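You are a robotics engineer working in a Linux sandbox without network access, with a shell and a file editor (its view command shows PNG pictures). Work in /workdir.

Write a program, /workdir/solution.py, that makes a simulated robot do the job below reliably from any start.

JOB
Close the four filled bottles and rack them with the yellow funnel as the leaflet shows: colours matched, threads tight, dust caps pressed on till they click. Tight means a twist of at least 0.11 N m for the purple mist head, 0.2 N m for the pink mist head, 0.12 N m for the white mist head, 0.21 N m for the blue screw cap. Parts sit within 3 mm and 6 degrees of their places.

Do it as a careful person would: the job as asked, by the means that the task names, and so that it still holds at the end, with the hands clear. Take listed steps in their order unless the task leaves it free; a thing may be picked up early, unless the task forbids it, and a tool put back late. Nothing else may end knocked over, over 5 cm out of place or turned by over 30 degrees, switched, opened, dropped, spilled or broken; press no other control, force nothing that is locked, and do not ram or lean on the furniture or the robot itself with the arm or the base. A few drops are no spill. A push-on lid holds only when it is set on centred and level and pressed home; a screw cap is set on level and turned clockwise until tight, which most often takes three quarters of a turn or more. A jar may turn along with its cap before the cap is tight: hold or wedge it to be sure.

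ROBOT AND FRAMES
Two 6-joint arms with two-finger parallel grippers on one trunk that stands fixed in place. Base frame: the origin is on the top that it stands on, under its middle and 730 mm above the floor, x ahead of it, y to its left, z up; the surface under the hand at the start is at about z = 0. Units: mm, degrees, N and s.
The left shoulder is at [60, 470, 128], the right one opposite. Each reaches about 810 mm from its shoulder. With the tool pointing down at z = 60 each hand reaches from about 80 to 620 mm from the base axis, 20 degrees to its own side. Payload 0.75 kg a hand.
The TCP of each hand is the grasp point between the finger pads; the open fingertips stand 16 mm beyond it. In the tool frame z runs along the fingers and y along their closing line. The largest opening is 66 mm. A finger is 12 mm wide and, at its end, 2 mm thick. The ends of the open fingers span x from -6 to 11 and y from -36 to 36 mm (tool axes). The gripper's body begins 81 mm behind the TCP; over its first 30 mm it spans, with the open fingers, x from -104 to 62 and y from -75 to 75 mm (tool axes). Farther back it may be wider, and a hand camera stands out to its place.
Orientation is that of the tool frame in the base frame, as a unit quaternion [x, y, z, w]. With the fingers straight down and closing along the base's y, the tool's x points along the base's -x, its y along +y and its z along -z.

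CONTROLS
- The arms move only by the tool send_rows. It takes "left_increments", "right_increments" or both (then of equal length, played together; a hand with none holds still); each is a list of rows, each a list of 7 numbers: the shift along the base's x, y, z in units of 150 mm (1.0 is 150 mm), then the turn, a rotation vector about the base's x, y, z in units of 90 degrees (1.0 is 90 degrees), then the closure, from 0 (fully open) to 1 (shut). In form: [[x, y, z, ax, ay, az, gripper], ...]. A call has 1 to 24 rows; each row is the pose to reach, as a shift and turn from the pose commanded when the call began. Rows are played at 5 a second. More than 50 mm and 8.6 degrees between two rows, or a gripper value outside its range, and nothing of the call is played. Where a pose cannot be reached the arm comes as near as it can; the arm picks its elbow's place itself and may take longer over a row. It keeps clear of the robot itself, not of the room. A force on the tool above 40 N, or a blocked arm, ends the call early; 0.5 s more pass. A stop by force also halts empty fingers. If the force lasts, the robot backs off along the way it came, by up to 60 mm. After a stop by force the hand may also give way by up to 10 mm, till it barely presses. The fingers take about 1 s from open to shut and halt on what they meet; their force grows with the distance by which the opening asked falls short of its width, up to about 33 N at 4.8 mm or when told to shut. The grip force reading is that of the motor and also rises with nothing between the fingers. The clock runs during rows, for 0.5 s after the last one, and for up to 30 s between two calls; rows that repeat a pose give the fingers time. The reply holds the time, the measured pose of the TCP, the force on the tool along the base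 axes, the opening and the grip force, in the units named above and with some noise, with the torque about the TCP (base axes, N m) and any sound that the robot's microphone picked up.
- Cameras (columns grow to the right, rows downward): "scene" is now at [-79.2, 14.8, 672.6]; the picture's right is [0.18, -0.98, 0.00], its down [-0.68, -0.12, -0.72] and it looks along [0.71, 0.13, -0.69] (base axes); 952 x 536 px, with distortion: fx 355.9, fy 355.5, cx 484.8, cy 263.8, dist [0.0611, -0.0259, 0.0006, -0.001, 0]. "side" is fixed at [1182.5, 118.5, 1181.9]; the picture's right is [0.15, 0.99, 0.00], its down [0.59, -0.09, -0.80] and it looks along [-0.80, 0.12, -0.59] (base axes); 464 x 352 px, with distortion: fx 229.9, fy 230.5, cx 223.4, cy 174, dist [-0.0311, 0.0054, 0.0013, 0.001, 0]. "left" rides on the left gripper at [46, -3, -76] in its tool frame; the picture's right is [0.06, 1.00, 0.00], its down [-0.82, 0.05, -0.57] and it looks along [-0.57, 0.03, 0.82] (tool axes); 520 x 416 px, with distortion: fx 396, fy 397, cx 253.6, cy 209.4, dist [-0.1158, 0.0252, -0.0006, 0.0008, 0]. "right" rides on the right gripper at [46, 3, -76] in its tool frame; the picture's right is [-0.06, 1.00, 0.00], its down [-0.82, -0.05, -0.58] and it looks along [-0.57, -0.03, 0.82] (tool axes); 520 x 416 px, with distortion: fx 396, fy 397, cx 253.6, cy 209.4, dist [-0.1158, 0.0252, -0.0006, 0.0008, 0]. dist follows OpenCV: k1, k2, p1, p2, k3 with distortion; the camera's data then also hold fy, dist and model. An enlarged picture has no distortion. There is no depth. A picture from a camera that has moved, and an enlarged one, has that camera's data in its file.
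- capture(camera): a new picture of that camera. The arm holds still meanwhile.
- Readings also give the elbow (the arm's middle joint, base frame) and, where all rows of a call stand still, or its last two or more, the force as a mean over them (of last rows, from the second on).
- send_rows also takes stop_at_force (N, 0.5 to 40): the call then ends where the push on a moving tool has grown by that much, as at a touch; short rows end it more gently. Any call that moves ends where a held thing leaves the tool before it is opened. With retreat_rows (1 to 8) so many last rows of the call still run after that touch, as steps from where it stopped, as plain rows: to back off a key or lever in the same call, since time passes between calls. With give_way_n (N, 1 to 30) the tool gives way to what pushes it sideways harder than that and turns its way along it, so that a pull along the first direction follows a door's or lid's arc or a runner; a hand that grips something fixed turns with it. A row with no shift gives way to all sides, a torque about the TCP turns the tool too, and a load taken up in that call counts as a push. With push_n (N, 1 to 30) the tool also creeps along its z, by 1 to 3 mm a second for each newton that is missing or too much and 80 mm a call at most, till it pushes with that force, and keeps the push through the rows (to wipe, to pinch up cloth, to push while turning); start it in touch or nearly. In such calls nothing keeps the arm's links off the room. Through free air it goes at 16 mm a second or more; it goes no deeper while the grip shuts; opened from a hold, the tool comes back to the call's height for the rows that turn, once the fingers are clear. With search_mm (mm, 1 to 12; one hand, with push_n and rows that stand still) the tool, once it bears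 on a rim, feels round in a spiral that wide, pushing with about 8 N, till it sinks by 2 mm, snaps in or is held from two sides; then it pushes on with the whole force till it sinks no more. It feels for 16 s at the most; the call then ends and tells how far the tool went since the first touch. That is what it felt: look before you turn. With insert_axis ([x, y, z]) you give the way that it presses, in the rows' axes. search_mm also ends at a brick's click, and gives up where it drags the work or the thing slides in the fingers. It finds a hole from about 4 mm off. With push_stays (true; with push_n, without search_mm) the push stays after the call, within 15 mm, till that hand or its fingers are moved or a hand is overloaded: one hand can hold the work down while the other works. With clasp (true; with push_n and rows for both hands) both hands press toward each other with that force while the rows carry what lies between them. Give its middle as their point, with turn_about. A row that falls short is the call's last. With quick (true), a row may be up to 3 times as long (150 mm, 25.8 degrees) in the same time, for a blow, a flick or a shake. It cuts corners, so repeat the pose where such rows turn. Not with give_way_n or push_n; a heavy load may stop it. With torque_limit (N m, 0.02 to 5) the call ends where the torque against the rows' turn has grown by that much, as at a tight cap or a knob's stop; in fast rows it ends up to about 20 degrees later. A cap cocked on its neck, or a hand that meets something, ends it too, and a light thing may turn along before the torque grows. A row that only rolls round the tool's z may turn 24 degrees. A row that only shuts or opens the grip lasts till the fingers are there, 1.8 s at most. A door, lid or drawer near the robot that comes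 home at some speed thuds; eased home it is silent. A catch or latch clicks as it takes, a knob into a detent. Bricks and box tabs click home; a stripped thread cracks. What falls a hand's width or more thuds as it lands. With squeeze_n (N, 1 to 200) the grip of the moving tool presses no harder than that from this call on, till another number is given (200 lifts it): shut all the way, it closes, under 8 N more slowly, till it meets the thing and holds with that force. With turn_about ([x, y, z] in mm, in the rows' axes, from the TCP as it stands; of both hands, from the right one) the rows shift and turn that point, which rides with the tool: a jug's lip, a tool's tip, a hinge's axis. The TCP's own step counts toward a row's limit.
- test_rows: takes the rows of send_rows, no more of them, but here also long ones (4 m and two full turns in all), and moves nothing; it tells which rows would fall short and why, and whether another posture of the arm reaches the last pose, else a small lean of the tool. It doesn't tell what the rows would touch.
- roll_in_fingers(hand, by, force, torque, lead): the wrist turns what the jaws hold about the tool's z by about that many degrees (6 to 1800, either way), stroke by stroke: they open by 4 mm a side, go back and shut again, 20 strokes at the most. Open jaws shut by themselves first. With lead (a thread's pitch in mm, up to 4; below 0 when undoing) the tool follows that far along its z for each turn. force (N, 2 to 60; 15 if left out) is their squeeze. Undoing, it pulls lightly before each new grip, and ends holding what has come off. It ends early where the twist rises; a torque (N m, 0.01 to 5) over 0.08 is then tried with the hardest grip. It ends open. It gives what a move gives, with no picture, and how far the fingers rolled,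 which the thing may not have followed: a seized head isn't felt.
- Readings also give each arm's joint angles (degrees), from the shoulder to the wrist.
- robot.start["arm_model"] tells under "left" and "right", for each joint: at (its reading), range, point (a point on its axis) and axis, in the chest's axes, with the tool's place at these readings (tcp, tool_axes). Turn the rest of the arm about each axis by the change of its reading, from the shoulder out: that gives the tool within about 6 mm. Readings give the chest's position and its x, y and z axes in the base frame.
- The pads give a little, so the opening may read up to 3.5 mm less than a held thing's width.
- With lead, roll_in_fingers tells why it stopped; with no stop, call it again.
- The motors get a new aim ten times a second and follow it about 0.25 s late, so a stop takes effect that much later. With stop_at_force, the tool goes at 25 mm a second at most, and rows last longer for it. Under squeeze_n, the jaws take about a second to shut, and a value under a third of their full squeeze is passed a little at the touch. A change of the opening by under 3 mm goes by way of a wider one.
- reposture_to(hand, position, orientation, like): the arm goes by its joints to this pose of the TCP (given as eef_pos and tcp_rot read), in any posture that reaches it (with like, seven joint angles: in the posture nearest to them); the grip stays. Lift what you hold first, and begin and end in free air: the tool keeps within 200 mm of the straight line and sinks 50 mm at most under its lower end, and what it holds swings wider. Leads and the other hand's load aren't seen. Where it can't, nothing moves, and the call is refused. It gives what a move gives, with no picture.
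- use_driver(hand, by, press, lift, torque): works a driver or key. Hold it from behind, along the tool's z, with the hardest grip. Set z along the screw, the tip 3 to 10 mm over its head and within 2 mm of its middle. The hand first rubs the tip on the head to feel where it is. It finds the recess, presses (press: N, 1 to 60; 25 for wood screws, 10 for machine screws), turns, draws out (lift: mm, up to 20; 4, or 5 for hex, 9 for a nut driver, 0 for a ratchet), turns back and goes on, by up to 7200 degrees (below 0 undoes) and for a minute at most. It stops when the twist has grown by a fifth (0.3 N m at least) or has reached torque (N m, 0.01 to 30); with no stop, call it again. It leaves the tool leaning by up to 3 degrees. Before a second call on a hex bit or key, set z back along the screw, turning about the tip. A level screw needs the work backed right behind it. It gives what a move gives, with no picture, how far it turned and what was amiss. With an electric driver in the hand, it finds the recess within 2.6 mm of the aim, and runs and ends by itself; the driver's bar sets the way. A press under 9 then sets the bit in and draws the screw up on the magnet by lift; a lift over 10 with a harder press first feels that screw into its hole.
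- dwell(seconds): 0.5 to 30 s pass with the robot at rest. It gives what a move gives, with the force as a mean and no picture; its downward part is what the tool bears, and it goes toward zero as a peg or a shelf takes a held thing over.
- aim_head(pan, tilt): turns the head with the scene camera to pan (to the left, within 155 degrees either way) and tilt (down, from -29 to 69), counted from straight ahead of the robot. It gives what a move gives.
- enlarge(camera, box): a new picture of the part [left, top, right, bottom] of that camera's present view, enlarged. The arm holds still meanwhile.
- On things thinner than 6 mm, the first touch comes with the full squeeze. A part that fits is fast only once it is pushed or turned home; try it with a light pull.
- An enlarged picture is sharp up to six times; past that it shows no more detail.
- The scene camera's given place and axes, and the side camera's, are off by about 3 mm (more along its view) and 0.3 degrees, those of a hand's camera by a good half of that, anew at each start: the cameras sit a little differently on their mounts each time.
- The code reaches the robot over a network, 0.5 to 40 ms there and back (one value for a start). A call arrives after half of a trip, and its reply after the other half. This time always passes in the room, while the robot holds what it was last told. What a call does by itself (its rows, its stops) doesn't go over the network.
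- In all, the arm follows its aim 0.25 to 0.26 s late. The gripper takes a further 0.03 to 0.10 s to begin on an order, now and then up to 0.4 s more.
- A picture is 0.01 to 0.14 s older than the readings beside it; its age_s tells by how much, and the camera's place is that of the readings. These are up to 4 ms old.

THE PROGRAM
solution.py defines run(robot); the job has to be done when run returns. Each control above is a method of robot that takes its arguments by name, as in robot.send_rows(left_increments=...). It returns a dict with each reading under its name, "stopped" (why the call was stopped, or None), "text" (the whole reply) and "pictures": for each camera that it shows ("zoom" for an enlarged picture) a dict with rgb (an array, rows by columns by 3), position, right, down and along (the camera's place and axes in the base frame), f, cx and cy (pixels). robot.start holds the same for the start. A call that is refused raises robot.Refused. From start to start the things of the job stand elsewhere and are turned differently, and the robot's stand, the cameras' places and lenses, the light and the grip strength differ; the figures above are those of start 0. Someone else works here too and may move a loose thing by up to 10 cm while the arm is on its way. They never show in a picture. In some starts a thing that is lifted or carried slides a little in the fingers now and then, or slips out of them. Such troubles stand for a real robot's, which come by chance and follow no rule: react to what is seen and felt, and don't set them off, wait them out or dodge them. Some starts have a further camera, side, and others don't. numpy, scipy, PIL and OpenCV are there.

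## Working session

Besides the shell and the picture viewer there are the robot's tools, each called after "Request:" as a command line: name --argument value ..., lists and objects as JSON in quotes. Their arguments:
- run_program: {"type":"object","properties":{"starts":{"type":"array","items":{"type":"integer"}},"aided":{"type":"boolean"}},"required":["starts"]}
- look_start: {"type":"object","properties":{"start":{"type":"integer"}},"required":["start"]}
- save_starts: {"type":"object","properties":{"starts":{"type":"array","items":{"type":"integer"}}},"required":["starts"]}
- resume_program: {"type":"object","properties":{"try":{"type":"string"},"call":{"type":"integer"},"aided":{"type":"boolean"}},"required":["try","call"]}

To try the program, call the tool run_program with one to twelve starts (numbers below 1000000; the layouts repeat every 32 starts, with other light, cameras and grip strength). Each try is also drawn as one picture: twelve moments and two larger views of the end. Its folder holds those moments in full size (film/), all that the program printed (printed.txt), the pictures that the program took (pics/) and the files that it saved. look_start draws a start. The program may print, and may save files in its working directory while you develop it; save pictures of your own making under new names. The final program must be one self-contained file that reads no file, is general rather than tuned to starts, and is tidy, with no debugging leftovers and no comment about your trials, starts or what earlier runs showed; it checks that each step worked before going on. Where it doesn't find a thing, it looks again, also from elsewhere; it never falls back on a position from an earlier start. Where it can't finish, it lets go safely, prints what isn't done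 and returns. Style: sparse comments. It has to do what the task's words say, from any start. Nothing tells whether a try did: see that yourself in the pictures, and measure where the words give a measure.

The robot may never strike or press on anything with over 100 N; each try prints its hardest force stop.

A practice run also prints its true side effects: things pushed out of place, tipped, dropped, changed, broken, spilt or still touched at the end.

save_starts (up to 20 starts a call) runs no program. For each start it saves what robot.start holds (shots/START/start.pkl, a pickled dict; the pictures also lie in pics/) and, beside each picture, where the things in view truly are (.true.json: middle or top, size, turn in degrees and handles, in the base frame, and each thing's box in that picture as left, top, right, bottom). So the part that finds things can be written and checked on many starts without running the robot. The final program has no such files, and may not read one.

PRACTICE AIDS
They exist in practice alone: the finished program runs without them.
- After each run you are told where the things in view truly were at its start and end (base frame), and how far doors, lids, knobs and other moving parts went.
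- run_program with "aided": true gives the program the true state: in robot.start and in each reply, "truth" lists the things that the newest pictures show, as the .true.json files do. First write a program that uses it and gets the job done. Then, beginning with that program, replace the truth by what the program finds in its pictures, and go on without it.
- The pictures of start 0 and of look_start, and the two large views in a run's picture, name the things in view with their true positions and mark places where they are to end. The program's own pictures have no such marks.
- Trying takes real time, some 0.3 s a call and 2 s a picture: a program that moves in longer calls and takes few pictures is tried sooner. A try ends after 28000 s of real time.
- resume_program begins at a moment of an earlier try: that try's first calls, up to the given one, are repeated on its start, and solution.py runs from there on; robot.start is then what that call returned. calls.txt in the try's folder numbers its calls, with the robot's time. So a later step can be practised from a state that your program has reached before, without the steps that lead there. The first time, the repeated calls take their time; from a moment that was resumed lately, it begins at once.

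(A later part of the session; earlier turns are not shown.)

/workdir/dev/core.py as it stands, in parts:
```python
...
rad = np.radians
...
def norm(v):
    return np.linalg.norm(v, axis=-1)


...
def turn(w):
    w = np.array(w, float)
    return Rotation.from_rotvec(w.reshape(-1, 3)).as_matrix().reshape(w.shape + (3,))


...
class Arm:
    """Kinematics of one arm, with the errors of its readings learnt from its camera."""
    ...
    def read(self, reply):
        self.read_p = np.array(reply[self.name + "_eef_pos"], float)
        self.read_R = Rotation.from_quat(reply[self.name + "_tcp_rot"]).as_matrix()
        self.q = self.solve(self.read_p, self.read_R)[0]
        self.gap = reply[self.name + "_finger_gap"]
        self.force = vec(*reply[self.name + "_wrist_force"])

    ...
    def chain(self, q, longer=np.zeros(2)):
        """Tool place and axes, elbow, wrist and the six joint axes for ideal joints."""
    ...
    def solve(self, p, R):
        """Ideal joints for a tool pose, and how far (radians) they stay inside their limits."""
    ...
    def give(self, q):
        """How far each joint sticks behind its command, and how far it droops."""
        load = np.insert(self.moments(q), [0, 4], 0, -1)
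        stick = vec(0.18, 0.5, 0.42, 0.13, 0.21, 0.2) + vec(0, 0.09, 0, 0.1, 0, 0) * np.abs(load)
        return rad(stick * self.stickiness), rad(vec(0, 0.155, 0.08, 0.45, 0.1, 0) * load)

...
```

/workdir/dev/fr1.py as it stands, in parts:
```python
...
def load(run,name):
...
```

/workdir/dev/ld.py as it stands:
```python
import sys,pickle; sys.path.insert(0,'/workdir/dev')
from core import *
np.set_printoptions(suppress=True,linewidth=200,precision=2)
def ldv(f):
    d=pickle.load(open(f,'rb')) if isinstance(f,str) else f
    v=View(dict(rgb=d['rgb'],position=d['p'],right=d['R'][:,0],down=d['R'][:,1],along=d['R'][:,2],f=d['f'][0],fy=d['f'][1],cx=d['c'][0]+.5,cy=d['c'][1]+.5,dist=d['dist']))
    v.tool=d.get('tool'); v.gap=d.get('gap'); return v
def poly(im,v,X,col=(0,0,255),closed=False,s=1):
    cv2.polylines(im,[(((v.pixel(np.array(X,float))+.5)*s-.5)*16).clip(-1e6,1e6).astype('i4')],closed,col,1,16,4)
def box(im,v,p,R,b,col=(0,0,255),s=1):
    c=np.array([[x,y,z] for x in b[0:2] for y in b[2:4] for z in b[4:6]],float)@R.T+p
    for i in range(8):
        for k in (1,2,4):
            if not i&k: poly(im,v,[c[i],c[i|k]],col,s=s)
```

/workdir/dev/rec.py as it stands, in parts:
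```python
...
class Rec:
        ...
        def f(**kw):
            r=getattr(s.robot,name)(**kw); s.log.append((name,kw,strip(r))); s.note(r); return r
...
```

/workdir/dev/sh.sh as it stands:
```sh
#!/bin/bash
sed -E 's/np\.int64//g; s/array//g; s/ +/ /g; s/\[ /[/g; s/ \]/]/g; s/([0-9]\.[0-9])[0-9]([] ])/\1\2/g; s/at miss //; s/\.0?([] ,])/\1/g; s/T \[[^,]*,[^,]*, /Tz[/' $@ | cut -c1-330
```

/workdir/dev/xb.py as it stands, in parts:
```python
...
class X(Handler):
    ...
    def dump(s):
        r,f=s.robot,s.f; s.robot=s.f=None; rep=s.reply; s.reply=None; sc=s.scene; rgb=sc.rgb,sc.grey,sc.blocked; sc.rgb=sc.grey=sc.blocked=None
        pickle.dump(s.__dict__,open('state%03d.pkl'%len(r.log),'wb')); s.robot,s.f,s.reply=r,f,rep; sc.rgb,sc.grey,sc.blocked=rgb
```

Request:
resume_program --try "016_start20" --call 145 --aided true

```text
start 20: the program ran to its end; ended at 609 s after 328 calls; force stops 3, the hardest at 44 N; side effects: none; picture: runs/018_start20/film.png
truly, at the start (base frame, mm): yellow funnel middle [498.0, -164.0, 30.0], turned -30.0 degrees; purple-banded bottle middle [507.0, -278.0, 46.0], turned 173.0 degrees; pink-banded bottle middle [287.0, 187.0, 46.0], turned 107.0 degrees; white-banded bottle middle [407.0, -75.0, 55.0], turned -111.0 degrees; refill bottle middle [517.0, -45.0, 70.0], turned 13.0 degrees; purple mist head middle [405.0, -195.0, 74.0], turned -90.0 degrees; purple dust cap middle [319.0, -116.0, 19.0], turned 73.0 degrees; pink mist head middle [405.0, -250.0, 74.0], turned -90.0 degrees; pink dust cap middle [509.0, -323.0, 11.0], turned 87.0 degrees; white mist head middle [405.0, -140.0, 74.0], turned -90.0 degrees; white dust cap middle [291.0, 44.0, 19.0], turned -27.0 degrees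; blue screw cap middle [161.0, 109.0, 8.0], turned 44.0 degrees; green spray button middle [330.0, 370.0, 109.0], slid to -0.0 (shut 0.0, open 5.0); green spray head middle [330.0, 370.0, 77.0], turned -120.0 degrees; lab beaker middle [480.0, 520.0, 48.0], turned -160.0 degrees; green-topped spray bottle middle [330.0, 370.0, 47.0], turned -120.0 degrees
truly, at the end (base frame, mm): yellow funnel middle [301.0, -212.0, 46.0], turned 67.0 degrees; purple-banded bottle middle [170.0, -75.0, 57.0], turned -73.0 degrees; pink-banded bottle middle [212.0, -120.0, 58.0], turned -141.0 degrees; white-banded bottle middle [258.0, -168.0, 59.0], turned -42.0 degrees; refill bottle middle [117.0, -19.0, 79.0], turned 118.0 degrees; purple mist head middle [170.0, -74.0, 74.0], turned 115.0 degrees; purple dust cap middle [340.0, -118.0, 18.0], turned 96.0 degrees; pink mist head middle [141.0, -155.0, 10.0], turned 43.0 degrees; pink dust cap middle [509.0, -323.0, 11.0], turned 87.0 degrees; white mist head middle [443.0, -136.0, 75.0], turned -85.0 degrees; blue screw cap middle [296.0, 142.0, 8.0], turned -72.0 degrees; sprayer board middle [405.0, -138.0, 47.0], turned -86.0 degrees; teal cap middle [444.0, -489.0, 153.0], turned 160.0 degrees; solution bottle middle [444.0, -489.0, 78.0], turned 160.0 degrees; flip lid of the solution bottle middle [444.0, -488.0, 163.0], turned to -0.0 degrees (shut 0.0, open 150.0); purple spray button middle [339.0, -473.0, 107.0], slid to -0.0 (shut 0.0, open 5.0)
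truly, parts that move: green spray button slides from 0 (shut) to 5 (open) mm: -0 at the start, -0 to -0 on the way, -0 at the end; white spray button slides from 0 (shut) to 5 (open) mm: -0 at the start, -0 to -0 on the way, -0 at the end; dip tube of the white head turns from -32 (shut) to 32 (open) degrees: -0.1 at the start, -0.1 to -0.1 on the way, -0.1 at the end; blue spray button slides from 0 (shut) to 5 (open) mm: -0 at the start, -0 to -0 on the way, -0 at the end; flip lid of the solution bottle turns from 0 (shut) to 150 (open) degrees: -0 at the start, -0 to -0 on the way, -0 at the end; pink spray button slides from 0 (shut) to 5 (open) mm: -0 at the start, -0 to -0 on the way, -0 at the end; purple spray button slides from 0 (shut) to 5 (open) mm: -0 at the start, -0 to -0 on the way, -0 at the end
```

```bash
cd /workdir; dev/sh.sh runs/018_start20/out.txt | head -90
```

```text
212 #8 [np.float64(0.8526785714285714), np.float64(0.9183006535947712)] [207.2 -141.9 -0] [361.6 -142.4 -0] [-3 -2.2 0]
217 #10 ((312), (333))
220 #12 ((191), (214))
223 #14 ((129), (137))
223 #14 PICK purple mist head right Hold(low=74.5, width=21, depth=7, cost=0) [0 60 90]
227 #16 pre [0.3 0.2 1.4] [-0.1 -0.4 0] F [4, 1.9, 1.8] Tz[0] gap 35.6 0 
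227 #17 look pre ((46), (52)) truth (([401.95, -197.22, 74]), 0, -90.0) mine [401.9 -197.2 74.5]
229 #18 25 [0.3 0.8 -0.3] [-0 -0 -0] F [4.7, 4.8, 1.7] Tz[0] gap 35.6 0 
229 #18 25s [0.3 0.8 -0.3] [-0 -0 -0] F [4.7, 4.8, 1.7] Tz[0] gap 35.6 0 
230 #19 3 [0 -0.2 0] [-0 -0 0] F [2, 1.3, -0.8] Tz[0] gap 35.6 0.2 
232 #20 0s [0.3 -0.2 0.5] [0 -0.2 -0] F [4.4, 3, 2.3] Tz[0] gap 35.6 0.1 
233 #21 shut [0.5 -0.7 0.4] [-0 -0.2 -0] F [3.3, 1.6, 0.2] Tz[-0] gap 20 17.7 
233 #21 grip [-0.2 1.1 90.9] [-0 -0 -1]
236 #22 lifted [-0.6 -0.2 -2.8] [0 0.2 -0] F [1.9, 1.6, 0.4] Tz[-0] gap 20 17.6 
236 #23 look held ((55), (62)) truth (([401.95, -198.22, 154]), 1, -90.0) mine [401.9 -198 153.6]
239 #25 over [0.9 1.4 0.3] [0.3 -0.2 0.1] F [1.6, 3, 0.6] Tz[-0] gap 20 18.2 
239 #26 look over ((75), (88)) truth (([213.95, -92.22, 169]), 1, -60.0) mine [213.5 -89.9 169.4]
240 #27 hover [-0 0.8 -0.2] [0.1 0 -0.1] F [2.9, 5.8, 1.7] Tz[-0] gap 20 17.8 
242 #29 hover s [-0 0 -0.1] [-0.1 -0 -0] F [2.5, 4.4, 1.1] Tz[0] gap 20 18.1 
242 #30 truth (([212.95, -94.22, 156]), 1, -60.0) mine [211.9 -92.2 156.8]
247 #33 low 5 [-0.1 1.4 3.3] [0.4 0 -0] F [0.7, 0.6, 3.9] Tz[0] gap 20 17.4 
249 #34 low 1 [-0.4 -0.1 -1.1] [-0 -0.2 0.1] F [-1.2, -0.2, -0.9] Tz[-0] gap 19.3 18.7 
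250 #35 low -2 [-0.2 -0 1.7] [0.1 0 -0.1] F [0, -0.1, 5] Tz[0] gap 19.2 18.6 
251 #36 low -5 [-0.2 1.6 4.4] [0.6 0 -0] F [0.4, 3.2, 11.6] Tz[0] gap 19.2 19.1 
251 #36 seat -0.5579066592882924
251 #37 truth (([211.95, -92.22, 73]), 0, -58.0) (([211.95, -92.22, 54]), 0, -137.0)
253 #38 relax [-0.3 0.9 0.1] [0.3 0 -0] F [1.3, 2.4, 0.3] Tz[-0] gap 19.2 18.7 
260 #44 back [-0.2 0 0.5] [-0 -0.2 -0.3] F [0.9, 1.3, -0.6] Tz[0] gap 30.5 0 
263 #46 pushed [0.4 2.7 -0] [1.4 -0.7 -0.3] F [1.7, 1.1, 18.9] Tz[0] gap 19.1 32.3 
268 #47 stroke 329 [0.2 4 -4.4] [1.8 -1.4 30.7] F [1.3, -0.6, 20.1] Tz[0] gap 18.9 32.3 
268 #48 truth (([211.95, -89.22, 71]), 2, -24.0) (([211.95, -90.22, 55]), 3, -126.0)
269 #49 relax [0.7 6.1 -0.4] [2.6 -0.9 0.3] F [0.9, 0.1, 23.1] Tz[0.1] gap 18.8 32.4 
278 #55 back [0.8 0.3 -0.2] [-0 0.1 0.3] F [2.4, -3.9, -2.9] Tz[-0] gap 29.4 0.1 
281 #57 pushed [-1.3 7.4 -9.6] [2.4 -0.5 0.5] F [3.7, -0.5, 10.5] Tz[0] gap 0 22.6 
283 #58 stroke 90 [-10.7 8.6 -27.5] [1.6 0.7 -87.9] F [-3.1, -5, -2] Tz[0] gap 0 22.9 stopped in row 7 (right hand): the torque grew by the amount asked; the commanded pose is now the measured one stopped in row 7 (right hand): the torque grew by the amount asked; the commanded pose is now the measured one
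283 #59 truth (([209.95, -61.22, 72]), 7, 26.0) (([208.95, -63.22, 56]), 7, -103.0)
284 #60 relax [-4 2.1 -0.4] [0.1 0.3 0.6] F [-3.3, -0.7, 0.8] Tz[0] gap 0 23 
291 #66 back [1.1 -0.4 0.1] [0.2 0.3 -0] F [-0.2, 1.2, 0.1] Tz[0] gap 30.1 0.1 
294 #68 wedge 0 [-1.2 0.6 -7.8] [-0.2 0 -0.3] F [-1.5, 0.1, 0.4] Tz[-0] gap 0 24.8 
296 #69 tighten 29 [-1.6 1 -7.8] [-0 0.4 -29.4] F [-0.9, 4.2, 1.5] Tz[0.1] gap 0 24.9 
296 #70 truth (([217.95, -57.22, 71]), 5, 23.0) (([215.95, -58.22, 55]), 5, -100.0)
297 #71 wedge 3 [-2.9 1.9 -7] [-3.2 0.4 -0.1] F [-3.3, -2.5, 2.1] Tz[0] gap 0 24.6 
300 #72 tighten 29 [-4.6 4 -6.7] [-2.8 -0.1 -29.4] F [-1.7, -0.9, 2.9] Tz[0] gap 0 25 
300 #73 truth (([225.95, -56.22, 74]), 12, 24.0) (([222.95, -56.22, 58]), 11, -100.0)
302 #74 wedge 4.5 [-3 4.1 -5.7] [-4.1 0.6 -0.2] F [-2.9, -4.3, 4.4] Tz[0] gap 0 24.3 
304 #75 tighten 30 [-1.8 5.1 -6] [-3.8 -0.5 -29.9] F [-0.3, 1.5, 1.9] Tz[0] gap 0 25.3 
304 #76 truth (([214.95, -58.22, 71]), 1, 28.0) (([214.95, -58.22, 54]), 1, -100.0)
305 #77 wedge 6 [-1 5.8 -6.4] [-5.4 0.3 -0.2] F [-0.8, -1, 5] Tz[0] gap 0 24.9 
308 #78 tighten 30 [-4.3 8.1 -6] [-5.1 -0.8 -29.4] F [-2.2, 2.3, 6] Tz[0.1] gap 0 24.1 
308 #79 truth (([220.95, -56.22, 72]), 7, 24.0) (([218.95, -57.22, 56]), 7, -101.0)
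310 #80 wedge 7.5 [-2.8 7.6 -7.4] [-6.9 0.3 -0.2] F [-2.3, -0.7, 0.5] Tz[0] gap 0 25 
312 #81 tighten 29 [-6.8 9.3 -7.3] [-6.7 -1.1 -29.2] F [-4, 2.1, 5.6] Tz[0.1] gap 0 25 
312 #82 truth (([227.95, -57.22, 74]), 12, 26.0) (([223.95, -58.22, 58]), 12, -100.0)
314 #83 relax [-4.2 -0 -4.7] [-0 0.3 0] F [-1.1, 3.9, 0.1] Tz[0] gap 0 24.6 
315 #84 open at [208.3 -92.2 76] F [-2.8, 0, 0] Tz[0] gap 35.5 0.1 
317 #86 look done ((42), (132)) truth (([213.95, -58.22, 71]), 0, 43.0) mine [211.9 -92.2 68.5]
317 #86 truth (([213.95, -58.22, 71]), 0, 43.0) (([213.95, -58.22, 54]), 0, -100.0)
317 #86 PICK pink mist head right Hold(low=74.5, width=21, depth=7, cost=0) [0 -90 -60]
322 #89 pre [0.2 -0.2 0.7] [-0 0.2 -0.1] F [1.2, 0.9, -0.4] Tz[0] gap 36.1 0.2 
322 #90 look pre ((104), (108)) truth (([401.95, -252.22, 74]), 0, -90.0) mine [401.9 -252.2 74.5]
323 #91 25 [0.4 0.2 1.6] [0.2 -0.2 -0] F [1.9, 1.4, 0.9] Tz[0] gap 36.1 0 
324 #92 25s [0.4 0.2 0.7] [0.3 -0.3 -0] F [1, -0.1, 1.2] Tz[0] gap 36.1 0.1 
326 #93 3 [-1.3 1 -2.4] [-0.2 0.1 0.2] F [-0.8, 0.3, -2.6] Tz[0] gap 36.1 0.1 
330 #97 0s [0.3 0.2 0.3] [-0.1 -0.2 0.1] F [1.5, 0.7, -0.7] Tz[0] gap 36.1 0 
332 #98 shut [-0 -0.1 0.6] [-0.1 -0.1 0.1] F [-0.6, 0.3, 0.2] Tz[-0] gap 19.4 17.8 
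332 #98 grip [0.4 -0.1 91.1] [-0 0 -1]
334 #99 lifted [-0.8 -0 1.6] [0.1 0.1 -0] F [-0.6, 0.3, 0.6] Tz[0] gap 19.4 17.4 
334 #100 look held ((63), (97)) truth (([400.95, -252.22, 159]), 1, -90.0) mine [401 -252.1 158.1]
338 #102 over [-0.2 1 -0.3] [0.2 0.2 0.2] F [1.3, 3.2, 1] Tz[-0] gap 19.4 17.2 
338 #103 look over ((48), (156)) truth (([211.95, -154.22, 169]), 1, -60.0) mine [211.5 -152.9 168.6]
339 #104 hover [-0.1 -0.6 0.8] [-0.2 -0 0] F [-0.1, 0.6, -0.5] Tz[-0] gap 19.4 17.8 
340 #105 hover s [-0.2 -0.1 -0.4] [-0 0 0.1] F [2, 4.5, 2.7] Tz[-0] gap 19.4 17.8 
340 #106 truth (([211.95, -155.22, 157]), 0, -60.0) mine [211.6 -154.3 156.5]
350 #113 low 5 [-0.1 3.2 6] [0.9 -0.1 -0] F [-1.7, 0.9, 10.2] Tz[-0] gap 19.6 17.4 
350 #113 seat 11.066581692202263
350 #114 truth (([212.95, -153.22, 84]), 2, -61.0) (([221.95, -120.22, 54]), 0, 160.0)
351 #115 relax [0.1 0.2 0] [0.1 -0 0.1] F [-2.5, -3, 0] Tz[-0] gap 19 18.3 
360 #121 back [0.7 0.2 0.1] [0.3 0.2 -0] F [1.1, 0.7, 0.3] Tz[-0] gap 30 0.1 
362 #123 pushed [-0.8 3.2 -23.6] [0.7 0.1 0.1] F [0.9, 1.3, 3.3] Tz[0] gap 0 24.2 
366 #124 stroke 158 [-14.3 11.3 -73.3] [-0.3 3.4 -156.9] F [-0.3, -3, -2.1] Tz[-0] gap 0 24.3 stopped in row 13 (right hand): the torque grew by the amount asked; the commanded pose is now the measured one stopped in row 13 (right hand): the torque grew by the amount asked; the commanded pose is now the measured one
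366 #125 truth (([134.95, -144.22, 10]), 90, 149.0) (([221.95, -117.22, 55]), 5, 162.0)
367 #126 relax [-4 3.2 2.7] [0.6 0.2 0.6] F [-2.7, -0.6, -0.9] Tz[-0] gap 0 24.7 
375 #132 back [-0.4 1.2 0.6] [0.2 0 -0] F [-2.7, 2.9, 7.9] Tz[0] gap 30.4 0.9 stops so far: 1
377 #134 pushed [0.4 0.6 0.2] [0.5 -0.2 -0.2] F [-3.4, -5.9, 18.8] Tz[-0] gap 26.5 32.5 stops so far: 1
378 #135 stroke 14 [-7.9 8.6 2.2] [1.7 0.2 -13.4] F [-11.4, 2.5, 5] Tz[-0] gap 0.3 6.1 stopped in row 3 (right hand): the torque grew by the amount asked; the commanded pose is now the measured one stops so far: 1 / stopped in row 3 (right hand): the torque grew by the amount asked; the commanded pose is now the measured one
378 #136 truth (([137.95, -157.22, 10]), 90, 43.0) (([190.95, -101.22, 56]), 1, -160.0)
380 #137 relax [-8 4.1 0.1] [0.4 0.4 1.9] F [-14.7, 5.3, 2] Tz[0] gap 0.2 23.3 stops so far: 1
387 #143 back [-19.9 17.1 5.3] [2.3 0.9 3.1] F [-16.4, 21, 9.5] Tz[0.8] gap 28.7 0.1 stops so far: 2
392 #145 wedge 0 [-21 14.5 6.3] [2.3 0.8 3.5] F [-1, 0.7, 3] Tz[0.2] gap 0.8 2.7 stopped in row 4 (right hand): the force on the tool passed its limit at 44 N (the readings are from after the stop); the commanded pose is now the measured one stops so far: 3, the hardest at 44 N / stopped in row 4 (right hand): the force on the t
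393 #146 tighten 4 [-21.8 15.1 6.3] [2.2 0.8 -0.1] F [-1.4, -2.5, 1.7] Tz[0.1] gap 0.3 0.8 stopped in row 4 (right hand): the torque grew by the amount asked; the commanded pose is now the measured one stops so far: 3, the hardest at 44 N / stopped in row 4 (right hand): the torque grew by the amount asked; the commanded pose is
```

```bash
cd /workdir && cat > dev/lg.py <<'E'
import sys,pickle,numpy as np
np.set_printoptions(suppress=True,linewidth=220,precision=1)
st,log,ex=pickle.load(open(sys.argv[1]+'/log.pkl','rb')); a,b=int(sys.argv[2]),int(sys.argv[3]); h=sys.argv[4] if len(sys.argv)>4 else 'right'
for i in range(a,b+1):
    n,kw,r=log[i-1]
    if n in('capture','enlarge'): print(i,n); continue
    rows=np.array(kw.get(h+'_increments',[[0]*7]))
    known=('t:','left','right','chest','head pan')
    print(i,'%.1f'%r['t'],len(rows),(rows[-1]*([150]*3+[90]*3+[1])).round(1).tolist(),{k:v for k,v in kw.items() if 'incr' not in k} or '','p',r[h+'_eef_pos'],'q',np.delete(r[h+'_joint angles'],2)[3:],'F',r[h+'_wrist_force'],'Tz',r[h+'_torque'][2],'gap',r[h+'_finger_gap'],' / '.join(l for l in r['text'].split('\n') if not l.startswith(known))[:100])
E
./py dev/lg.py runs/018_start20 36 58; ls runs/018_start20 | head -30; ls runs/018_start20/pics | head -30
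```

```text
36 251.4 4 [0.1, 0.0, -3.0, -0.0, -0.0, -0.0, 1.0]  p [209.9, -89.1, 114.1] q [  5.9  69.9 -19.3] F [0.4, 3.2, 11.6] Tz 0.04 gap 19.2 
37 capture
38 252.6 3 [-0.5, 0.1, 4.4, -0.2, 0.1, 0.0, 1.0]  p [209.4, -89.6, 114.2] q [  5.7  70.4 -19.1] F [1.3, 2.4, 0.3] Tz -0.01 gap 19.2 
39 253.5 1 [0.0, 0.0, 0.0, 0.0, 0.0, 0.0, 0.5]  p [209.1, -90.5, 114.1] q [  5.7  70.7 -19.1] F [-0.2, 0.2, -0.1] Tz 0.0 gap 30.2 
40 255.5 7 [0.0, -0.0, 0.0, 10.3, -11.0, 145.2, 0.5]  p [209.9, -89.6, 111.2] q [   5.5   69.4 -164.4] F [2.8, 5.6, 1.2] Tz 0.01 gap 30.5 
41 256.6 3 [-0.0, -0.9, -0.3, -0.4, -0.1, -0.6, 0.5]  p [210.2, -90.7, 109.3] q [   5.3   69.1 -164.2] F [2.8, 7.3, 1.2] Tz 0.02 gap 30.5 
42 257.7 3 [0.0, -0.3, 4.6, -0.4, 0.3, 0.0, 0.5]  p [209.1, -92.8, 112.1] q [   5.3   70.7 -164.1] F [-0.1, 0.9, -2.1] Tz 0.06 gap 30.5 
43 258.9 3 [0.4, 2.0, 2.4, 0.5, -0.1, 0.1, 0.5]  p [209.5, -91.2, 115.1] q [   5.3   71.  -164. ] F [1.1, -1.7, -3.1] Tz -0.04 gap 30.5 
44 260.0 3 [-0.6, -0.7, -1.3, -0.1, 0.1, -0.1, 0.5]  p [209.4, -90.6, 114.4] q [   5.3   70.6 -164. ] F [0.9, 1.3, -0.6] Tz 0.0 gap 30.5 
45 261.1 1 [0.0, 0.0, 0.0, 0.0, 0.0, 0.0, 1.0] {'squeeze_n': 200} p [209.2, -90.5, 114.5] q [   5.4   70.6 -164. ] F [0.0, 0.6, -0.4] Tz -0.01 gap 19.1 
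46 262.6 5 [0, 0, 0, 0, 0, 0, 1] {'push_n': 15} p [210.4, -88.0, 113.9] q [   5.4   68.5 -164. ] F [1.7, 1.1, 18.9] Tz 0.02 gap 19.1 
47 267.8 23 [-0.0, 0.0, 0.0, -22.0, 22.5, -328.5, 1.0] {'push_n': 15, 'torque_limit': 0.16999999999999998} p [210.4, -86.8, 109.6] q [  5.5  67.1 165. ] F [1.3, -0.6, 20.1] Tz 0.05 gap 18.9 
48 capture
49 269.0 3 [-0.5, -0.2, -4.7, 0.2, 0.1, 1.1, 1.0]  p [210.6, -85.1, 109.2] q [  5.7  66.5 164.6] F [0.9, 0.1, 23.1] Tz 0.13 gap 18.8 
50 269.9 1 [0.0, 0.0, 0.0, 0.0, 0.0, 0.0, 0.5]  p [208.8, -87.3, 97.0] q [  5.9  65.8 164.4] F [2.4, 3.3, 8.0] Tz 0.06 gap 30.3 
51 273.7 15 [0.0, 0.0, 0.0, 23.1, -23.0, 327.9, 0.5]  p [213.0, -88.5, 96.1] q [   5.3   65.5 -164.6] F [3.0, -1.0, 3.7] Tz -0.07 gap 29.4 
52 274.8 3 [-0.1, -0.2, 0.2, 0.1, 0.2, -0.3, 0.5]  p [212.9, -88.4, 95.9] q [   5.4   65.5 -164.8] F [4.4, 0.1, 4.4] Tz -0.04 gap 29.3 
53 275.9 3 [-4.0, -3.1, 13.8, -1.3, 1.3, 0.2, 0.5]  p [206.2, -95.0, 102.5] q [   6.3   69.8 -164.8] F [3.1, -0.3, 0.0] Tz -0.05 gap 29.4 
54 277.1 3 [3.2, 3.7, 7.3, 1.1, -0.9, 0.1, 0.5]  p [209.3, -92.6, 105.5] q [   5.7   69.7 -164.8] F [2.0, -2.4, -3.4] Tz -0.02 gap 29.3 
55 278.2 3 [0.3, 1.5, 4.2, 0.6, -0.3, -0.0, 0.5]  p [210.1, -90.7, 109.3] q [   5.7   69.9 -165. ] F [2.4, -3.9, -2.9] Tz -0.08 gap 29.4 
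56 279.3 1 [0.0, 0.0, 0.0, 0.0, 0.0, 0.0, 1.0] {'squeeze_n': 200} p [206.3, -88.9, 109.6] q [   6.    69.9 -164.9] F [0.1, 0.9, -0.6] Tz 0.05 gap 0.0 
57 280.9 5 [0, 0, 0, 0, 0, 0, 1] {'push_n': 15} p [208.7, -83.8, 100.1] q [   6.1   65.3 -164.9] F [3.7, -0.5, 10.5] Tz 0.0 gap 0.0 
58 283.1 23 [-0.0, 0.0, -0.0, -24.0, 23.4, -328.3, 1.0] {'push_n': 15, 'torque_limit': 0.16999999999999998} p [199.4, -82.9, 81.9] q [  5.7  63.2 -74.9] F [-3.1, -5.0, -2.0] Tz 0.04 gap 0.0 stopped in row 7 (right hand): the torque grew by the amount asked; the commanded pose is now the me
017_pre.pkl
023_held.pkl
026_over.pkl
030_hov.pkl
086_done.pkl
090_pre.pkl
100_held.pkl
103_over.pkl
106_hov.pkl
151_done.pkl
154_pre.pkl
163_held.pkl
165_over.pkl
171_hov.pkl
220_done.pkl
224_pre.pkl
230_held.pkl
233_over.pkl
239_hov.pkl
288_done.pkl
291_pre.pkl
300_held.pkl
303_over.pkl
307_hov.pkl
322_cap.pkl
325_done.pkl
326_cap.pkl
calls.txt
film
film.png
174_right.json
174_right.png
176_left.json
176_left.png
181_scene.json
181_scene.png
182_zoom.json
182_zoom.png
184_right.json
184_right.png
186_right.json
186_right.png
188_right.json
188_right.png
192_right.json
192_right.png
198_right.json
198_right.png
202_right.json
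202_right.png
206_zoom.json
206_zoom.png
214_right.json
214_right.png
226_right.json
226_right.png
238_right.json
238_right.png
249_right.json
249_right.png
```

```bash
cd /workdir
cat > dev/k1.py <<'E'
from ld import *
def load(run):
    st,log,_=pickle.load(open(run+'/log.pkl','rb')); return st,log
S=pickle.load(open('shots/20/start.pkl','rb'))
A=Arm('right',S)
rows=[]
for run in ['runs/018_start20','runs/011_start29','runs/015_start29','runs/014_start29']:
    try: st,log=load(run)
    except Exception as e: print(run,e); continue
    cp=cR=None; seg=0
    for i,(n,kw,r) in enumerate(log):
        if 'right_eef_pos' not in r: continue
        A.read(r)
        if cp is None or r['stopped'] or 'push_n' in kw or n not in('send_rows','dwell','aim_head'):
            cp,cR=A.read_p,A.read_R; seg+=1; continue
        if 'right_increments' not in kw: continue
        w=np.array(kw['right_increments'][-1]); cp=cp+w[:3]*150; cR=turn(w[3:6]*np.pi/2)@cR
        qc=A.solve(cp,cR)[0]
        p,R,el,wr,ax=A.chain(A.q); piv=np.array([A.shoulder,A.shoulder,el,wr,wr,wr])
        J=np.c_[np.cross(ax,(p-piv)/1000),ax]
        tau=J@np.r_[A.force,r['right_torque']]
        rows.append((run[5:8],seg,i+1,np.degrees(qc-A.q),tau,np.degrees(A.give(A.q)[1]),A.q,A.force))
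pickle.dump(rows,open('dev/k1.pkl','wb'))
# differences between successive calls with little motion
for j in range(6):
    X=[];Y=[]
    for a,b in zip(rows,rows[1:]):
        if a[:2]==b[:2] and np.abs(a[6]-b[6])[:5].max()<rad(6): X.append(b[3][j]-a[3][j]);Y.append(b[4][j]-a[4][j])
    X,Y=np.array(X),np.array(Y); ok=np.abs(X)<20; X,Y=X[ok],Y[ok]
    k=(X@Y)/(X@X); k2=(Y@Y)/(X@Y)
    print(j,len(X),'K Nm/deg %.3f %.3f'%(k,k2),'res %.3f'%np.std(Y-k*X),'sd X %.2f'%X.std())
for r in rows[20:60]: print(r[2],r[3]+r[5],r[4],r[7])
E
./py dev/k1.py
```

```text
runs/015_start29 [Errno 2] No such file or directory: 'runs/015_start29/log.pkl'
runs/014_start29 [Errno 2] No such file or directory: 'runs/014_start29/log.pkl'
0 257 K Nm/deg -1.901 -3.526 res 0.470 sd X 0.27
1 257 K Nm/deg -2.016 -10.425 res 1.208 sd X 0.29
2 257 K Nm/deg -1.306 -18.617 res 1.554 sd X 0.33
3 257 K Nm/deg -0.457 -1.404 res 0.250 sd X 0.38
4 257 K Nm/deg -0.374 -8.804 res 0.755 sd X 0.42
5 257 K Nm/deg -0.124 -0.308 res 0.071 sd X 0.47
36 [ 0.06  1.    0.82 -0.27 -0.    0.37] [ 0.37 -4.55 -4.03  0.25 -0.43 -0.02] [ 0.4  3.2 11.6]
38 [ 0.01  0.66  0.45 -0.12  0.43  0.32] [-0.15 -0.3  -1.03  0.09 -0.68 -0.  ] [1.3 2.4 0.3]
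39 [-0.03  0.63  0.47  0.02  0.13  0.22] [ 0.11 -0.15 -0.19  0.04 -0.21 -0.02] [-0.2  0.2 -0.1]
40 [ 0.27 -1.16  2.44 -0.44 -2.38  0.03] [-0.22 -0.42 -2.04 -0.05 -1.08  0.  ] [2.8 5.6 1.2]
41 [ 0.43 -1.1   2.01 -0.69 -1.78  0.81] [ 0.05 -0.48 -2.53  0.18 -1.4  -0.01] [2.8 7.3 1.2]
42 [ 0.36 -1.07  1.6  -0.63 -1.77  0.73] [ 0.23  0.91  0.43  0.04 -0.08 -0.05] [-0.1  0.9 -2.1]
43 [ 0.33 -1.12  1.82 -0.5  -2.21  0.38] [-0.71  1.17  1.11 -0.33  0.11  0.03] [ 1.1 -1.7 -3.1]
44 [ 0.29 -1.09  1.89 -0.44 -1.9   0.39] [-0.15  0.1  -0.41 -0.02 -0.43 -0.01] [ 0.9  1.3 -0.6]
45 [ 0.3  -1.04  1.84 -0.53 -1.82  0.43] [ 0.08  0.02 -0.18 -0.01 -0.25 -0.  ] [ 0.   0.6 -0.4]
49 [-0.09  1.2   0.8   0.12 -0.2  -1.01] [-0.2  -9.14 -6.54  0.05  0.04 -0.1 ] [ 0.9  0.1 23.1]
50 [-0.2   0.11 -0.07  0.09  0.49 -0.98] [-0.37 -3.24 -3.37 -0.   -0.7  -0.04] [2.4 3.3 8. ]
51 [ 0.49  0.1  -0.26 -0.11  0.89 -0.99] [-1.37 -1.55 -1.18 -0.53 -0.14  0.07] [ 3.  -1.   3.7]
52 [ 0.35  0.01 -0.2   0.17  0.92 -0.72] [-1.7  -1.88 -1.86 -0.66 -0.46  0.04] [4.4 0.1 4.4]
53 [ 0.39 -0.48 -0.99 -0.25  0.79 -0.7 ] [-1.26  0.21 -0.07 -0.49  0.01  0.07] [ 3.1 -0.3  0. ]
54 [ 0.4  -0.85 -1.29 -0.15  0.83 -0.77] [-1.13  1.32  1.28 -0.61  0.16  0.01] [ 2.  -2.4 -3.4]
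55 [ 0.43 -1.   -1.11 -0.1   0.67 -0.44] [-1.58  1.19  1.55 -0.68  0.44  0.08] [ 2.4 -3.9 -2.9]
56 [-0.04 -0.98 -1.1  -0.37  0.73 -0.57] [ 0.14  0.43  0.11 -0.04  0.03 -0.03] [ 0.1  0.9 -0.6]
60 [-0.45  0.85  0.38 -0.49  0.01  0.37] [ 1.24 -0.29  0.36  0.48  0.37 -0.08] [-3.3 -0.7  0.8]
61 [-0.16  0.97  0.48 -0.5  -0.11  0.4 ] [ 0.99 -0.72 -0.11  0.37  0.35 -0.11] [-2.4 -0.3  2.1]
62 [-0.71  0.58  1.19  1.7  -0.85 -0.5 ] [ 0.41 -0.89 -0.89  0.13 -0.02 -0.05] [-0.3  1.5  2.6]
63 [-0.82  0.41  1.38  1.76 -1.03 -1.6 ] [ 0.06 -0.65 -1.12  0.21 -0.44  0.06] [0.6 2.3 1.4]
64 [-0.88  0.42  1.4   1.74 -0.83 -1.38] [ 0.15 -0.66 -1.55  0.09 -0.68 -0.03] [1.2 3.7 1.4]
65 [-0.84  0.45  1.37  1.66 -0.9  -1.19] [ 0.07 -0.55 -0.59 -0.06 -0.07 -0.05] [0.3 0.8 1.5]
66 [-0.63  0.38  1.45  1.67 -1.01 -1.17] [ 0.27 -0.07 -0.34  0.05 -0.18 -0.01] [-0.2  1.2  0.1]
67 [-0.28  0.42  1.49  1.87 -0.83 -0.95] [-0.49 -0.28 -0.24 -0.28 -0.17 -0.02] [ 1.1 -0.5  0.3]
68 [-0.83  0.22  1.52  1.75 -1.07 -1.73] [ 0.57 -0.22 -0.02  0.17  0.02  0.  ] [-1.5  0.1  0.4]
69 [-0.78 -0.22  2.21  1.53 -2.02 -0.81] [ 1.07 -0.95 -1.7   0.35 -0.82 -0.13] [-0.9  4.2  1.5]
71 [-0.87  0.1   1.87  1.56 -2.28 -1.4 ] [ 0.94 -0.72  0.55  0.33  0.69 -0.05] [-3.3 -2.5  2.1]
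72 [-0.9  -0.39  2.65  0.95 -3.04 -0.52] [ 0.6  -1.12 -0.3   0.15  0.32 -0.08] [-1.7 -0.9  2.9]
74 [-0.57 -0.14  2.49  0.83 -3.04 -0.9 ] [ 0.51 -1.81  0.21  0.14  0.81 -0.05] [-2.9 -4.3  4.4]
75 [-0.17 -0.55  3.01  0.2  -3.46 -0.05] [ 0.34 -0.7  -0.76  0.22 -0.08  0.01] [-0.3  1.5  1.9]
77 [-0.09 -0.55  2.93  0.34 -3.44 -0.23] [ 0.18 -1.95 -0.86  0.2   0.37 -0.03] [-0.8 -1.   5. ]
78 [-0.14 -0.65  3.13 -0.77 -3.52  0.94] [ 1.28 -2.54 -1.97  0.48 -0.14 -0.09] [-2.2  2.3  6. ]
80 [ 0.05 -0.66  2.87 -0.53 -3.46  0.23] [ 0.81 -0.2   0.28  0.3   0.25 -0.02] [-2.3 -0.7  0.5]
81 [-0.02 -0.51  2.66 -1.73 -3.12  1.57] [ 1.95 -2.51 -1.75  0.76 -0.13 -0.1 ] [-4.   2.1  5.6]
83 [ 0.16 -1.07  2.46 -1.16 -3.01  0.94] [ 1.02 -0.05 -0.9   0.37 -0.46 -0.03] [-1.1  3.9  0.1]
84 [ 0.16 -0.95  2.57 -0.99 -3.14  0.61] [ 1.06 -0.21  0.1   0.32 -0.02 -0.03] [-2.8  0.   0. ]
85 [ 0.54 -1.38  2.91 -1.17 -3.1   0.69] [-0.19  0.79  0.32 -0.01 -0.21  0.05] [ 0.6  0.6 -2.1]
87 [-0.14 -2.6   3.48 -0.06 -2.8  -0.56] [-0.34 -0.05 -2.74  0.06 -1.98  0.04] [5.5 7.4 0.4]
88 [-0.26 -0.39  2.42 -0.59 -3.26  0.14] [ 0.2   0.77  3.19 -0.05  2.01 -0.01] [-7.8 -5.  -2.5]
```

```bash
cd /workdir && cat > dev/k2.py <<'E'
from ld import *
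import glob
S=pickle.load(open('shots/20/start.pkl','rb'))
A=Arm('right',S)
D=[]
for run in sorted(glob.glob('runs/0*/log.pkl')):
    try: st,log,_=pickle.load(open(run,'rb'))
    except Exception as e: continue
    prev=None
    for i,e in enumerate(log):
        if len(e)!=3 or not isinstance(e[2],dict): break
        n,kw,r=e
        if 'right_eef_pos' not in r: continue
        A.read(r)
        p,R,el,wr,ax=A.chain(A.q); piv=np.array([A.shoulder,A.shoulder,el,wr,wr,wr])
        tau=np.c_[np.cross(ax,(p-piv)/1000),ax]@np.r_[A.force,r['right_torque']]
        cur=A.q.copy(),tau,p,R
        if prev is not None and n=='send_rows' and not r['stopped'] and 'push_n' not in kw and 'right_increments' in kw:
            w=np.array(kw['right_increments'][-1])
            if norm(w[:3])*150<25 and norm(w[3:6])*90<4:
                qc=A.solve(prev[2]+w[:3]*150,turn(w[3:6]*np.pi/2)@prev[3])[0]
                D.append((run[5:16],np.degrees(qc-A.q),tau-prev[1]))
        prev=cur
print(len(D))
for sel in sorted(set(d[0] for d in D))+['']:
  X=np.array([d[1] for d in D if sel in d[0]]);Y=np.array([d[2] for d in D if sel in d[0]])
  if len(X)<25: continue
  out=[]
  for j in range(6):
    x,y=X[:,j],Y[:,j]; w=np.ones(len(x))
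    for _ in range(10):
        c=(w*x@y)/(w*y@y); res=x-c*y; w=1/(1+(res/.15)**2)
    out.append('%.2f(%.2f,%.2f)'%(-1/c,np.median(np.abs(res))*1.48,x.std()))
  print(sel,len(X),*out)
E
./py dev/k2.py
```

```text
537
007_start10 39 27.15(0.26,0.28) 8.12(0.64,1.26) 5.03(0.25,0.61) 9.44(0.19,0.19) 49.32(0.43,0.34) 0.24(0.36,0.37)
007_start16 39 2.33(0.24,0.33) 9.28(1.95,1.32) 5.32(0.29,0.57) -6.77(0.19,0.25) -11.01(0.33,0.38) 0.20(0.46,0.45)
007_start21 40 6.92(0.30,0.29) 12.15(0.51,1.20) 4.52(0.34,0.58) -3.53(0.23,0.25) -15.36(0.44,0.41) 0.37(0.40,0.36)
007_start30 38 3.52(0.21,0.28) 6.07(2.10,1.38) 6.57(0.21,0.52) -155.11(0.29,0.25) -11.17(0.44,0.37) 0.21(0.29,0.37)
007_start5/ 40 -10.23(0.35,0.25) 56.05(0.66,1.30) 5.20(0.26,0.64) -63.31(0.21,0.20) -22.14(0.50,0.43) 0.26(0.44,0.40)
007_start6/ 36 5.06(0.23,0.24) 8.38(2.09,1.40) 4.69(0.17,0.61) -2.43(0.19,0.22) -8.31(0.43,0.40) 0.34(0.36,0.38)
008_start5/ 64 -109.81(0.02,0.05) 42.86(0.05,0.13) 537.98(0.06,0.10) 24.27(0.01,0.06) 27.76(0.06,0.11) 2.16(0.06,0.10)
011_start29 70 19.37(0.09,0.13) 7.90(0.16,0.19) 15.89(0.14,0.19) -189.19(0.12,0.11) 60.03(0.17,0.19) -2.25(0.23,0.23)
018_start20 171 5.21(0.12,0.24) 46.99(0.11,0.26) 17.30(0.16,0.26) 1.86(0.14,0.26) 8.93(0.19,0.25) 0.28(0.24,0.50)
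 537 9.50(0.15,0.23) 19.90(0.19,0.89) 6.95(0.23,0.42) 11.73(0.16,0.21) -215.06(0.24,0.31) 0.31(0.26,0.39)
```

```bash
cd /workdir && ls runs/014_start29 runs/015_start29 | head -30; cat dev/x5.py; for r in 013 014 015; do echo == $r; cat runs/${r}_start29/printed.txt runs/${r}_start29/out.txt 2>/dev/null | dev/sh.sh | cut -c1-190 | head -48; done
```

```text
runs/014_start29:
calls.txt
film
film.png
out.txt
pics
printed.txt
solution.py

runs/015_start29:
calls.txt
film
film.png
out.txt
pics
printed.txt
solution.py
def run(robot):
    f=open('out.txt','w'); print([k for k in robot.start][22:],file=f)
    try:
        rep=[robot.dwell(seconds=0.5)]
        def T(names=('white mist head','white-banded bottle')):
            r=robot.capture(camera='right'); t={x['name']:x for x in r['truth']}
            return [(t[n]['centre'],t[n]['yaw'],t[n]['tilt']) if n in t else None for n in names]
        def rows(R,**o):
            rep[0]=r=robot.send_rows(right_increments=R,**o); return r
        def show(tag,r): print(tag,r['right_eef_pos'],r['right_joint angles'][-1],r['right_wrist_force'],r['right_torque'][2],r['right_finger_gap'],r['stopped'],T(),[l for l in r['text'].split('\n') if not l.startswith(('t:','left','right','che','head'))],file=f,flush=True)
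        def roll(a,g=1,**o):
            z=Rotation.from_quat(rep[0]['right_tcp_rot']).as_matrix()[:,2]; n=int(abs(a)/(8 if g==1 else 22))+1
            return rows([[0,0,0,*(z*a/90*(k+1)/n),g] for k in range(n)],**o)
        def mv(d,g=1): return rows([[*(np.array(d)/150),0,0,0,g]]*2)
        mv((0,0,8)); mv((0,0,0),.5); roll(-160,.5); show('back',roll(-155,.5))
        rows([[0]*6+[1]]*2,squeeze_n=200)
        show('press',mv((0,0,-7)))
        def tq(tag):
            t=np.mean([robot.dwell(seconds=0.5)['right_torque'] for _ in range(3)],0); show(tag+' T%s'%t.round(2),rep[0])
        for step in range(4):
            a=2.5 if step==0 else 1.5
            rows([[rad(a)*85/150,0,0,0,a/90,0,1]]*2); tq('wedge')
            for k in range(2): roll(12); tq('  roll')
    except Exception as e:
        import traceback; traceback.print_exc(file=f)
    f.close()
== 013
['head pan, tilt', 'truth', 'pictures', 'arm_model']
up [214.7, -266.2, 113.1] 129.7 [-0.8, -1, -2.8] 0 18.9 None [([214, -267, 76], -80, 1), ([214, -268, 56], -164, 1)] []
open [214.4, -267, 113.3] 129.6 [-1.6, -1.4, -2.5] 0 33 None [([214, -268, 75], -80, 0), ([214, -268, 55], -164, 0)] []
back [213.1, -267.4, 114.5] -160.3 [-3, -5.6, -2.9] -0 33 None [([214, -268, 75], -80, 0), ([214, -268, 55], -164, 0)] []
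sq [213.6, -267.5, 114.5] -161.3 [-3.2, -3.7, 0.8] 0 19.2 None [([214, -268, 75], -80, 0), ([214, -268, 55], -164, 0)] []
press [215.4, -265.8, 114.2] -161.3 [-0.5, -2.2, 23.3] -0 19.1 None [([215, -267, 75], -80, 1), ([215, -267, 55], -164, 1)] []
press roll [216.1, -264.8, 114.4] -131.6 [-2.7, -2.8, 18.5] 0 19.1 None [([216, -266, 75], -110, 2), ([215, -267, 56], -164, 2)] []
press roll [216.5, -265.4, 114.1] -102.3 [0.4, -0.3, 16.7] 0 19.1 None [([216, -267, 75], -139, 2), ([216, -267, 56], -165, 2)] []
press roll [216.7, -265.4, 113.8] -72.2 [0.4, -1.6, 15.3] 0 19.1 None [([216, -267, 75], -169, 2), ([216, -267, 56], -165, 2)] []
press roll [217, -264.8, 113.4] -42.4 [0.2, -0.1, 18.1] 0 19.1 None [([216, -267, 74], 161, 1), ([215, -267, 55], -166, 1)] []
press roll [217.8, -264.2, 113.3] -12.2 [0.7, -0.9, 20.9] 0 19.1 None [([216, -266, 74], 131, 2), ([215, -267, 56], -166, 2)] []
press roll [218.7, -265.2, 112.8] 16.8 [2.7, 0.4, 17.1] 0.1 19.1 None [([216, -267, 74], 101, 2), ([216, -267, 56], -166, 2)] []
press roll [218.9, -265.9, 112.6] 46.7 [2.3, -0.4, 14.3] 0.1 19.1 None [([216, -267, 74], 71, 2), ([216, -267, 56], -167, 2)] []
press roll [218, -266.4, 112.1] 76.8 [1.7, -1.2, 19.4] 0.1 19.1 None [([216, -267, 73], 41, 2), ([215, -267, 56], -167, 2)] []
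press roll [217.5, -266.5, 111.8] 107 [0.3, -3.5, 15.3] 0 19.1 None [([216, -267, 73], 11, 1), ([215, -267, 56], -167, 2)] []
press roll [217.1, -266.4, 111.5] 137.4 [1.3, -2.5, 13.6] 0 19.1 None [([216, -266, 73], -20, 2), ([215, -267, 56], -167, 2)] []
press roll [216.9, -266, 111.3] 167.1 [0.5, -3.3, 14.7] 0 19 None [([216, -266, 73], -49, 2), ([216, -267, 56], -168, 2)] []
== 014
['head pan, tilt', 'truth', 'pictures', 'arm_model']
back [213.8, -268.4, 113.6] -161.4 [-3.3, -5.1, -2.3] -0 33 None [([214, -268, 73], -40, 0), ([214, -268, 55], -159, 0)] []
press [215.8, -265.8, 113.3] -161.6 [-1.6, -3.8, 27.8] -0 19.3 None [([216, -266, 73], -40, 2), ([216, -267, 56], -158, 2)] []
press roll [216.1, -265.1, 113.2] -142.3 [-2.4, -3.6, 26.7] 0 19.3 None [([217, -266, 73], -60, 2), ([216, -267, 56], -159, 2)] []
press roll [216.5, -264.8, 113] -122.8 [-2, -1.6, 28] 0 19.3 None [([217, -266, 73], -80, 3), ([216, -267, 56], -160, 3)] []
press roll [216.7, -264.2, 112.9] -103 [-0.7, -1.5, 27.8] 0 19.3 None [([217, -266, 72], -100, 2), ([216, -267, 56], -160, 2)] []
press roll [217.2, -264, 112.7] -83.5 [-1.9, -0.8, 21.1] 0 19.3 None [([217, -267, 72], -120, 2), ([216, -267, 56], -161, 2)] []
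press roll [217.7, -264, 112.6] -63.4 [1.2, -1.9, 19.1] 0 19.3 None [([217, -267, 72], -141, 2), ([216, -267, 56], -161, 2)] []
press roll [218.5, -264.2, 112] -44.3 [-0.4, -1.3, 20.3] 0 19.3 None [([217, -267, 72], -161, 2), ([216, -267, 56], -162, 2)] []
press roll [218.6, -264.5, 111.8] -24.6 [1.6, 0.1, 23.2] 0.1 19.3 None [([216, -267, 72], 179, 2), ([216, -267, 56], -162, 2)] []
press roll [219, -264.6, 111.6] -5 [3.9, 0.8, 23] 0 19.3 None [([216, -267, 71], 159, 2), ([216, -267, 56], -163, 2)] []
press roll [219.1, -265.3, 111.1] 14.9 [2.1, -0.2, 20.5] 0.1 19.3 None [([216, -267, 71], 138, 2), ([215, -267, 56], -163, 2)] []
press roll [218.8, -265.9, 110.9] 34.7 [2.9, -0.7, 21.9] 0.1 19.3 None [([215, -267, 71], 118, 1), ([215, -267, 55], -164, 1)] []
press roll [218.7, -266.1, 110.7] 54.1 [3.3, -1.5, 20.9] 0.1 19.4 None [([215, -266, 71], 98, 1), ([215, -267, 55], -176, 1)] []
press roll [218.4, -266.3, 110.6] 74 [-0.4, -4.3, 21] 0.1 19.4 None [([215, -266, 71], 78, 2), ([215, -266, 56], 167, 2)] []
press roll [218.4, -266.2, 110.6] 94 [0.8, -2.6, 24] 0.1 19.3 None [([215, -266, 71], 58, 2), ([215, -266, 56], 149, 2)] []
press roll [218.2, -265.4, 110.6] 113.8 [1.4, -2.6, 22.3] 0.1 19.3 None [([216, -265, 71], 39, 3), ([215, -266, 56], 129, 3)] []
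press roll [218.3, -264.6, 110.5] 133.9 [2.3, -0.6, 20.9] 0.1 19.3 None [([216, -264, 71], 19, 4), ([216, -265, 56], 115, 4)] []
press roll [218.7, -264.9, 110.3] 153.5 [3.5, -0.6, 18.2] 0.1 19.3 None [([217, -265, 72], -1, 5), ([216, -265, 56], 96, 5)] []
t: 233.3
left_eef_pos: [273.1, 500.3, 320]
left_tcp_rot: [0.002, 1, 0, 0.002]
left_wrist_force: [-0.3, 0.7, 0.2]
left_mean force: [0.11, -0.01, 0.3]
left_torque: [0, 0, 0]
left_finger_gap: 66.2
left_gripper_force: 0.1
left_joint angles: [-8.1, -24.5, 0, 96.2, 0, 108.1, -8.3]
left_elbow: [-7.5, 461.6, 425.1]
right_eef_pos: [218.7, -264.9, 110.3]
right_tcp_rot: [0.796, 0.604, 0.012, -0.034]
right_wrist_force: [3.5, -0.6, 18.2]
right_mean force: [3.73, -0.76, 17.9]
right_torque: [-0.21, -0.19, 0.1]
right_finger_gap: 19.3
right_gripper_force: 32.9
right_joint angles: [49.5, -15.3, 0, 129.6, 3.9, 63.6, 153.5]
right_elbow: [47, -487.7, 434]
right joints allow a turn about the tool's z of: [20, -330]
chest position: [0, -0.1, 128.2]
chest axes: [[1, 0, 0.0001], [0, 1, -0.0002], [-0.0001, 0.0002, 1]]
head pan, tilt: [-15, 55]
== 015
['chest position', 'chest axes', 'head pan, tilt', 'truth', 'pictures', 'arm_model']
back [214.1, -267.8, 111.5] -160.8 [-5.1, -4.4, -2.5] -0 32.9 None [([213, -268, 71], 17, 0), ([213, -268, 55], 113, 0)] []
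press [215.7, -266.2, 111.4] -161.1 [-2.7, -3.7, 19.5] -0 19.7 None [([215, -267, 71], 17, 1), ([214, -267, 55], 113, 1)] []
wedge T[-0.2 -0.1 0] [218.9, -267.3, 111.3] -164 [-6.5, -8.7, 15.6] 0 19.7 None [([217, -267, 71], 18, 3), ([216, -267, 56], 114, 3)] []
 roll T[-0.3 -0 0.1] [219.8, -266.4, 111.6] -153.4 [-4.1, -4.2, 15.4] 0.2 19.7 None [([217, -266, 71], 6, 4), ([216, -267, 56], 102, 3)] []
 roll T[-0.2 0 0] [220, -266, 111.6] -141.6 [-4, -4.5, 14.9] 0.2 19.7 None [([217, -266, 71], -6, 4), ([216, -267, 56], 90, 4)] []
wedge T[-0.1 -0.1 0] [221, -266.3, 111.9] -142.1 [-6.8, -7.5, 14.9] 0 19.7 None [([217, -267, 71], -6, 4), ([216, -267, 56], 90, 4)] []
 roll T[-0.2 0 0] [221.4, -266, 111.9] -131.2 [-2.3, -4.5, 14.1] 0.1 19.6 None [([218, -266, 72], -18, 4), ([217, -267, 56], 78, 4)] []
 roll T[-0 -0.1 0] [221.1, -265.5, 111.7] -119.4 [-2.5, -4.2, 14.8] 0.2 19.6 None [([217, -266, 72], -29, 4), ([216, -266, 56], 67, 4)] []
wedge T[-0 -0.1 0] [221.8, -265.6, 111.5] -119.7 [-6.4, -6.8, 12.3] 0 19.5 None [([218, -266, 72], -29, 5), ([217, -266, 56], 67, 5)] []
 roll T[-0 -0 0] [222.2, -265.1, 110.9] -109.1 [-5.1, -4.6, 12.8] 0.2 19.6 None [([218, -266, 72], -40, 5), ([217, -266, 56], 56, 5)] []
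 roll T[-0 -0 0] [222.7, -264.4, 111.1] -97 [-3, -3.2, 12.1] 0.2 19.6 None [([218, -265, 72], -51, 5), ([217, -266, 56], 45, 5)] []
wedge T[0 -0.2 0] [223.4, -264.2, 110.9] -97.1 [-7.5, -4.3, 9.8] -0 19.6 None [([218, -265, 72], -51, 6), ([217, -266, 56], 45, 6)] []
 roll T[0.3 -0.2 0.1] [222.7, -263.2, 110.6] -87.1 [-6.7, -3, 10.2] 0.3 19.6 None [([218, -264, 72], -57, 6), ([217, -265, 57], 39, 6)] []
 roll T[0.2 -0.2 0.2] [223.2, -263.4, 110.5] -75.3 [-5.4, -2, 13.2] 0.3 19.9 None [([218, -263, 72], -59, 7), ([217, -265, 57], 37, 6)] []
```

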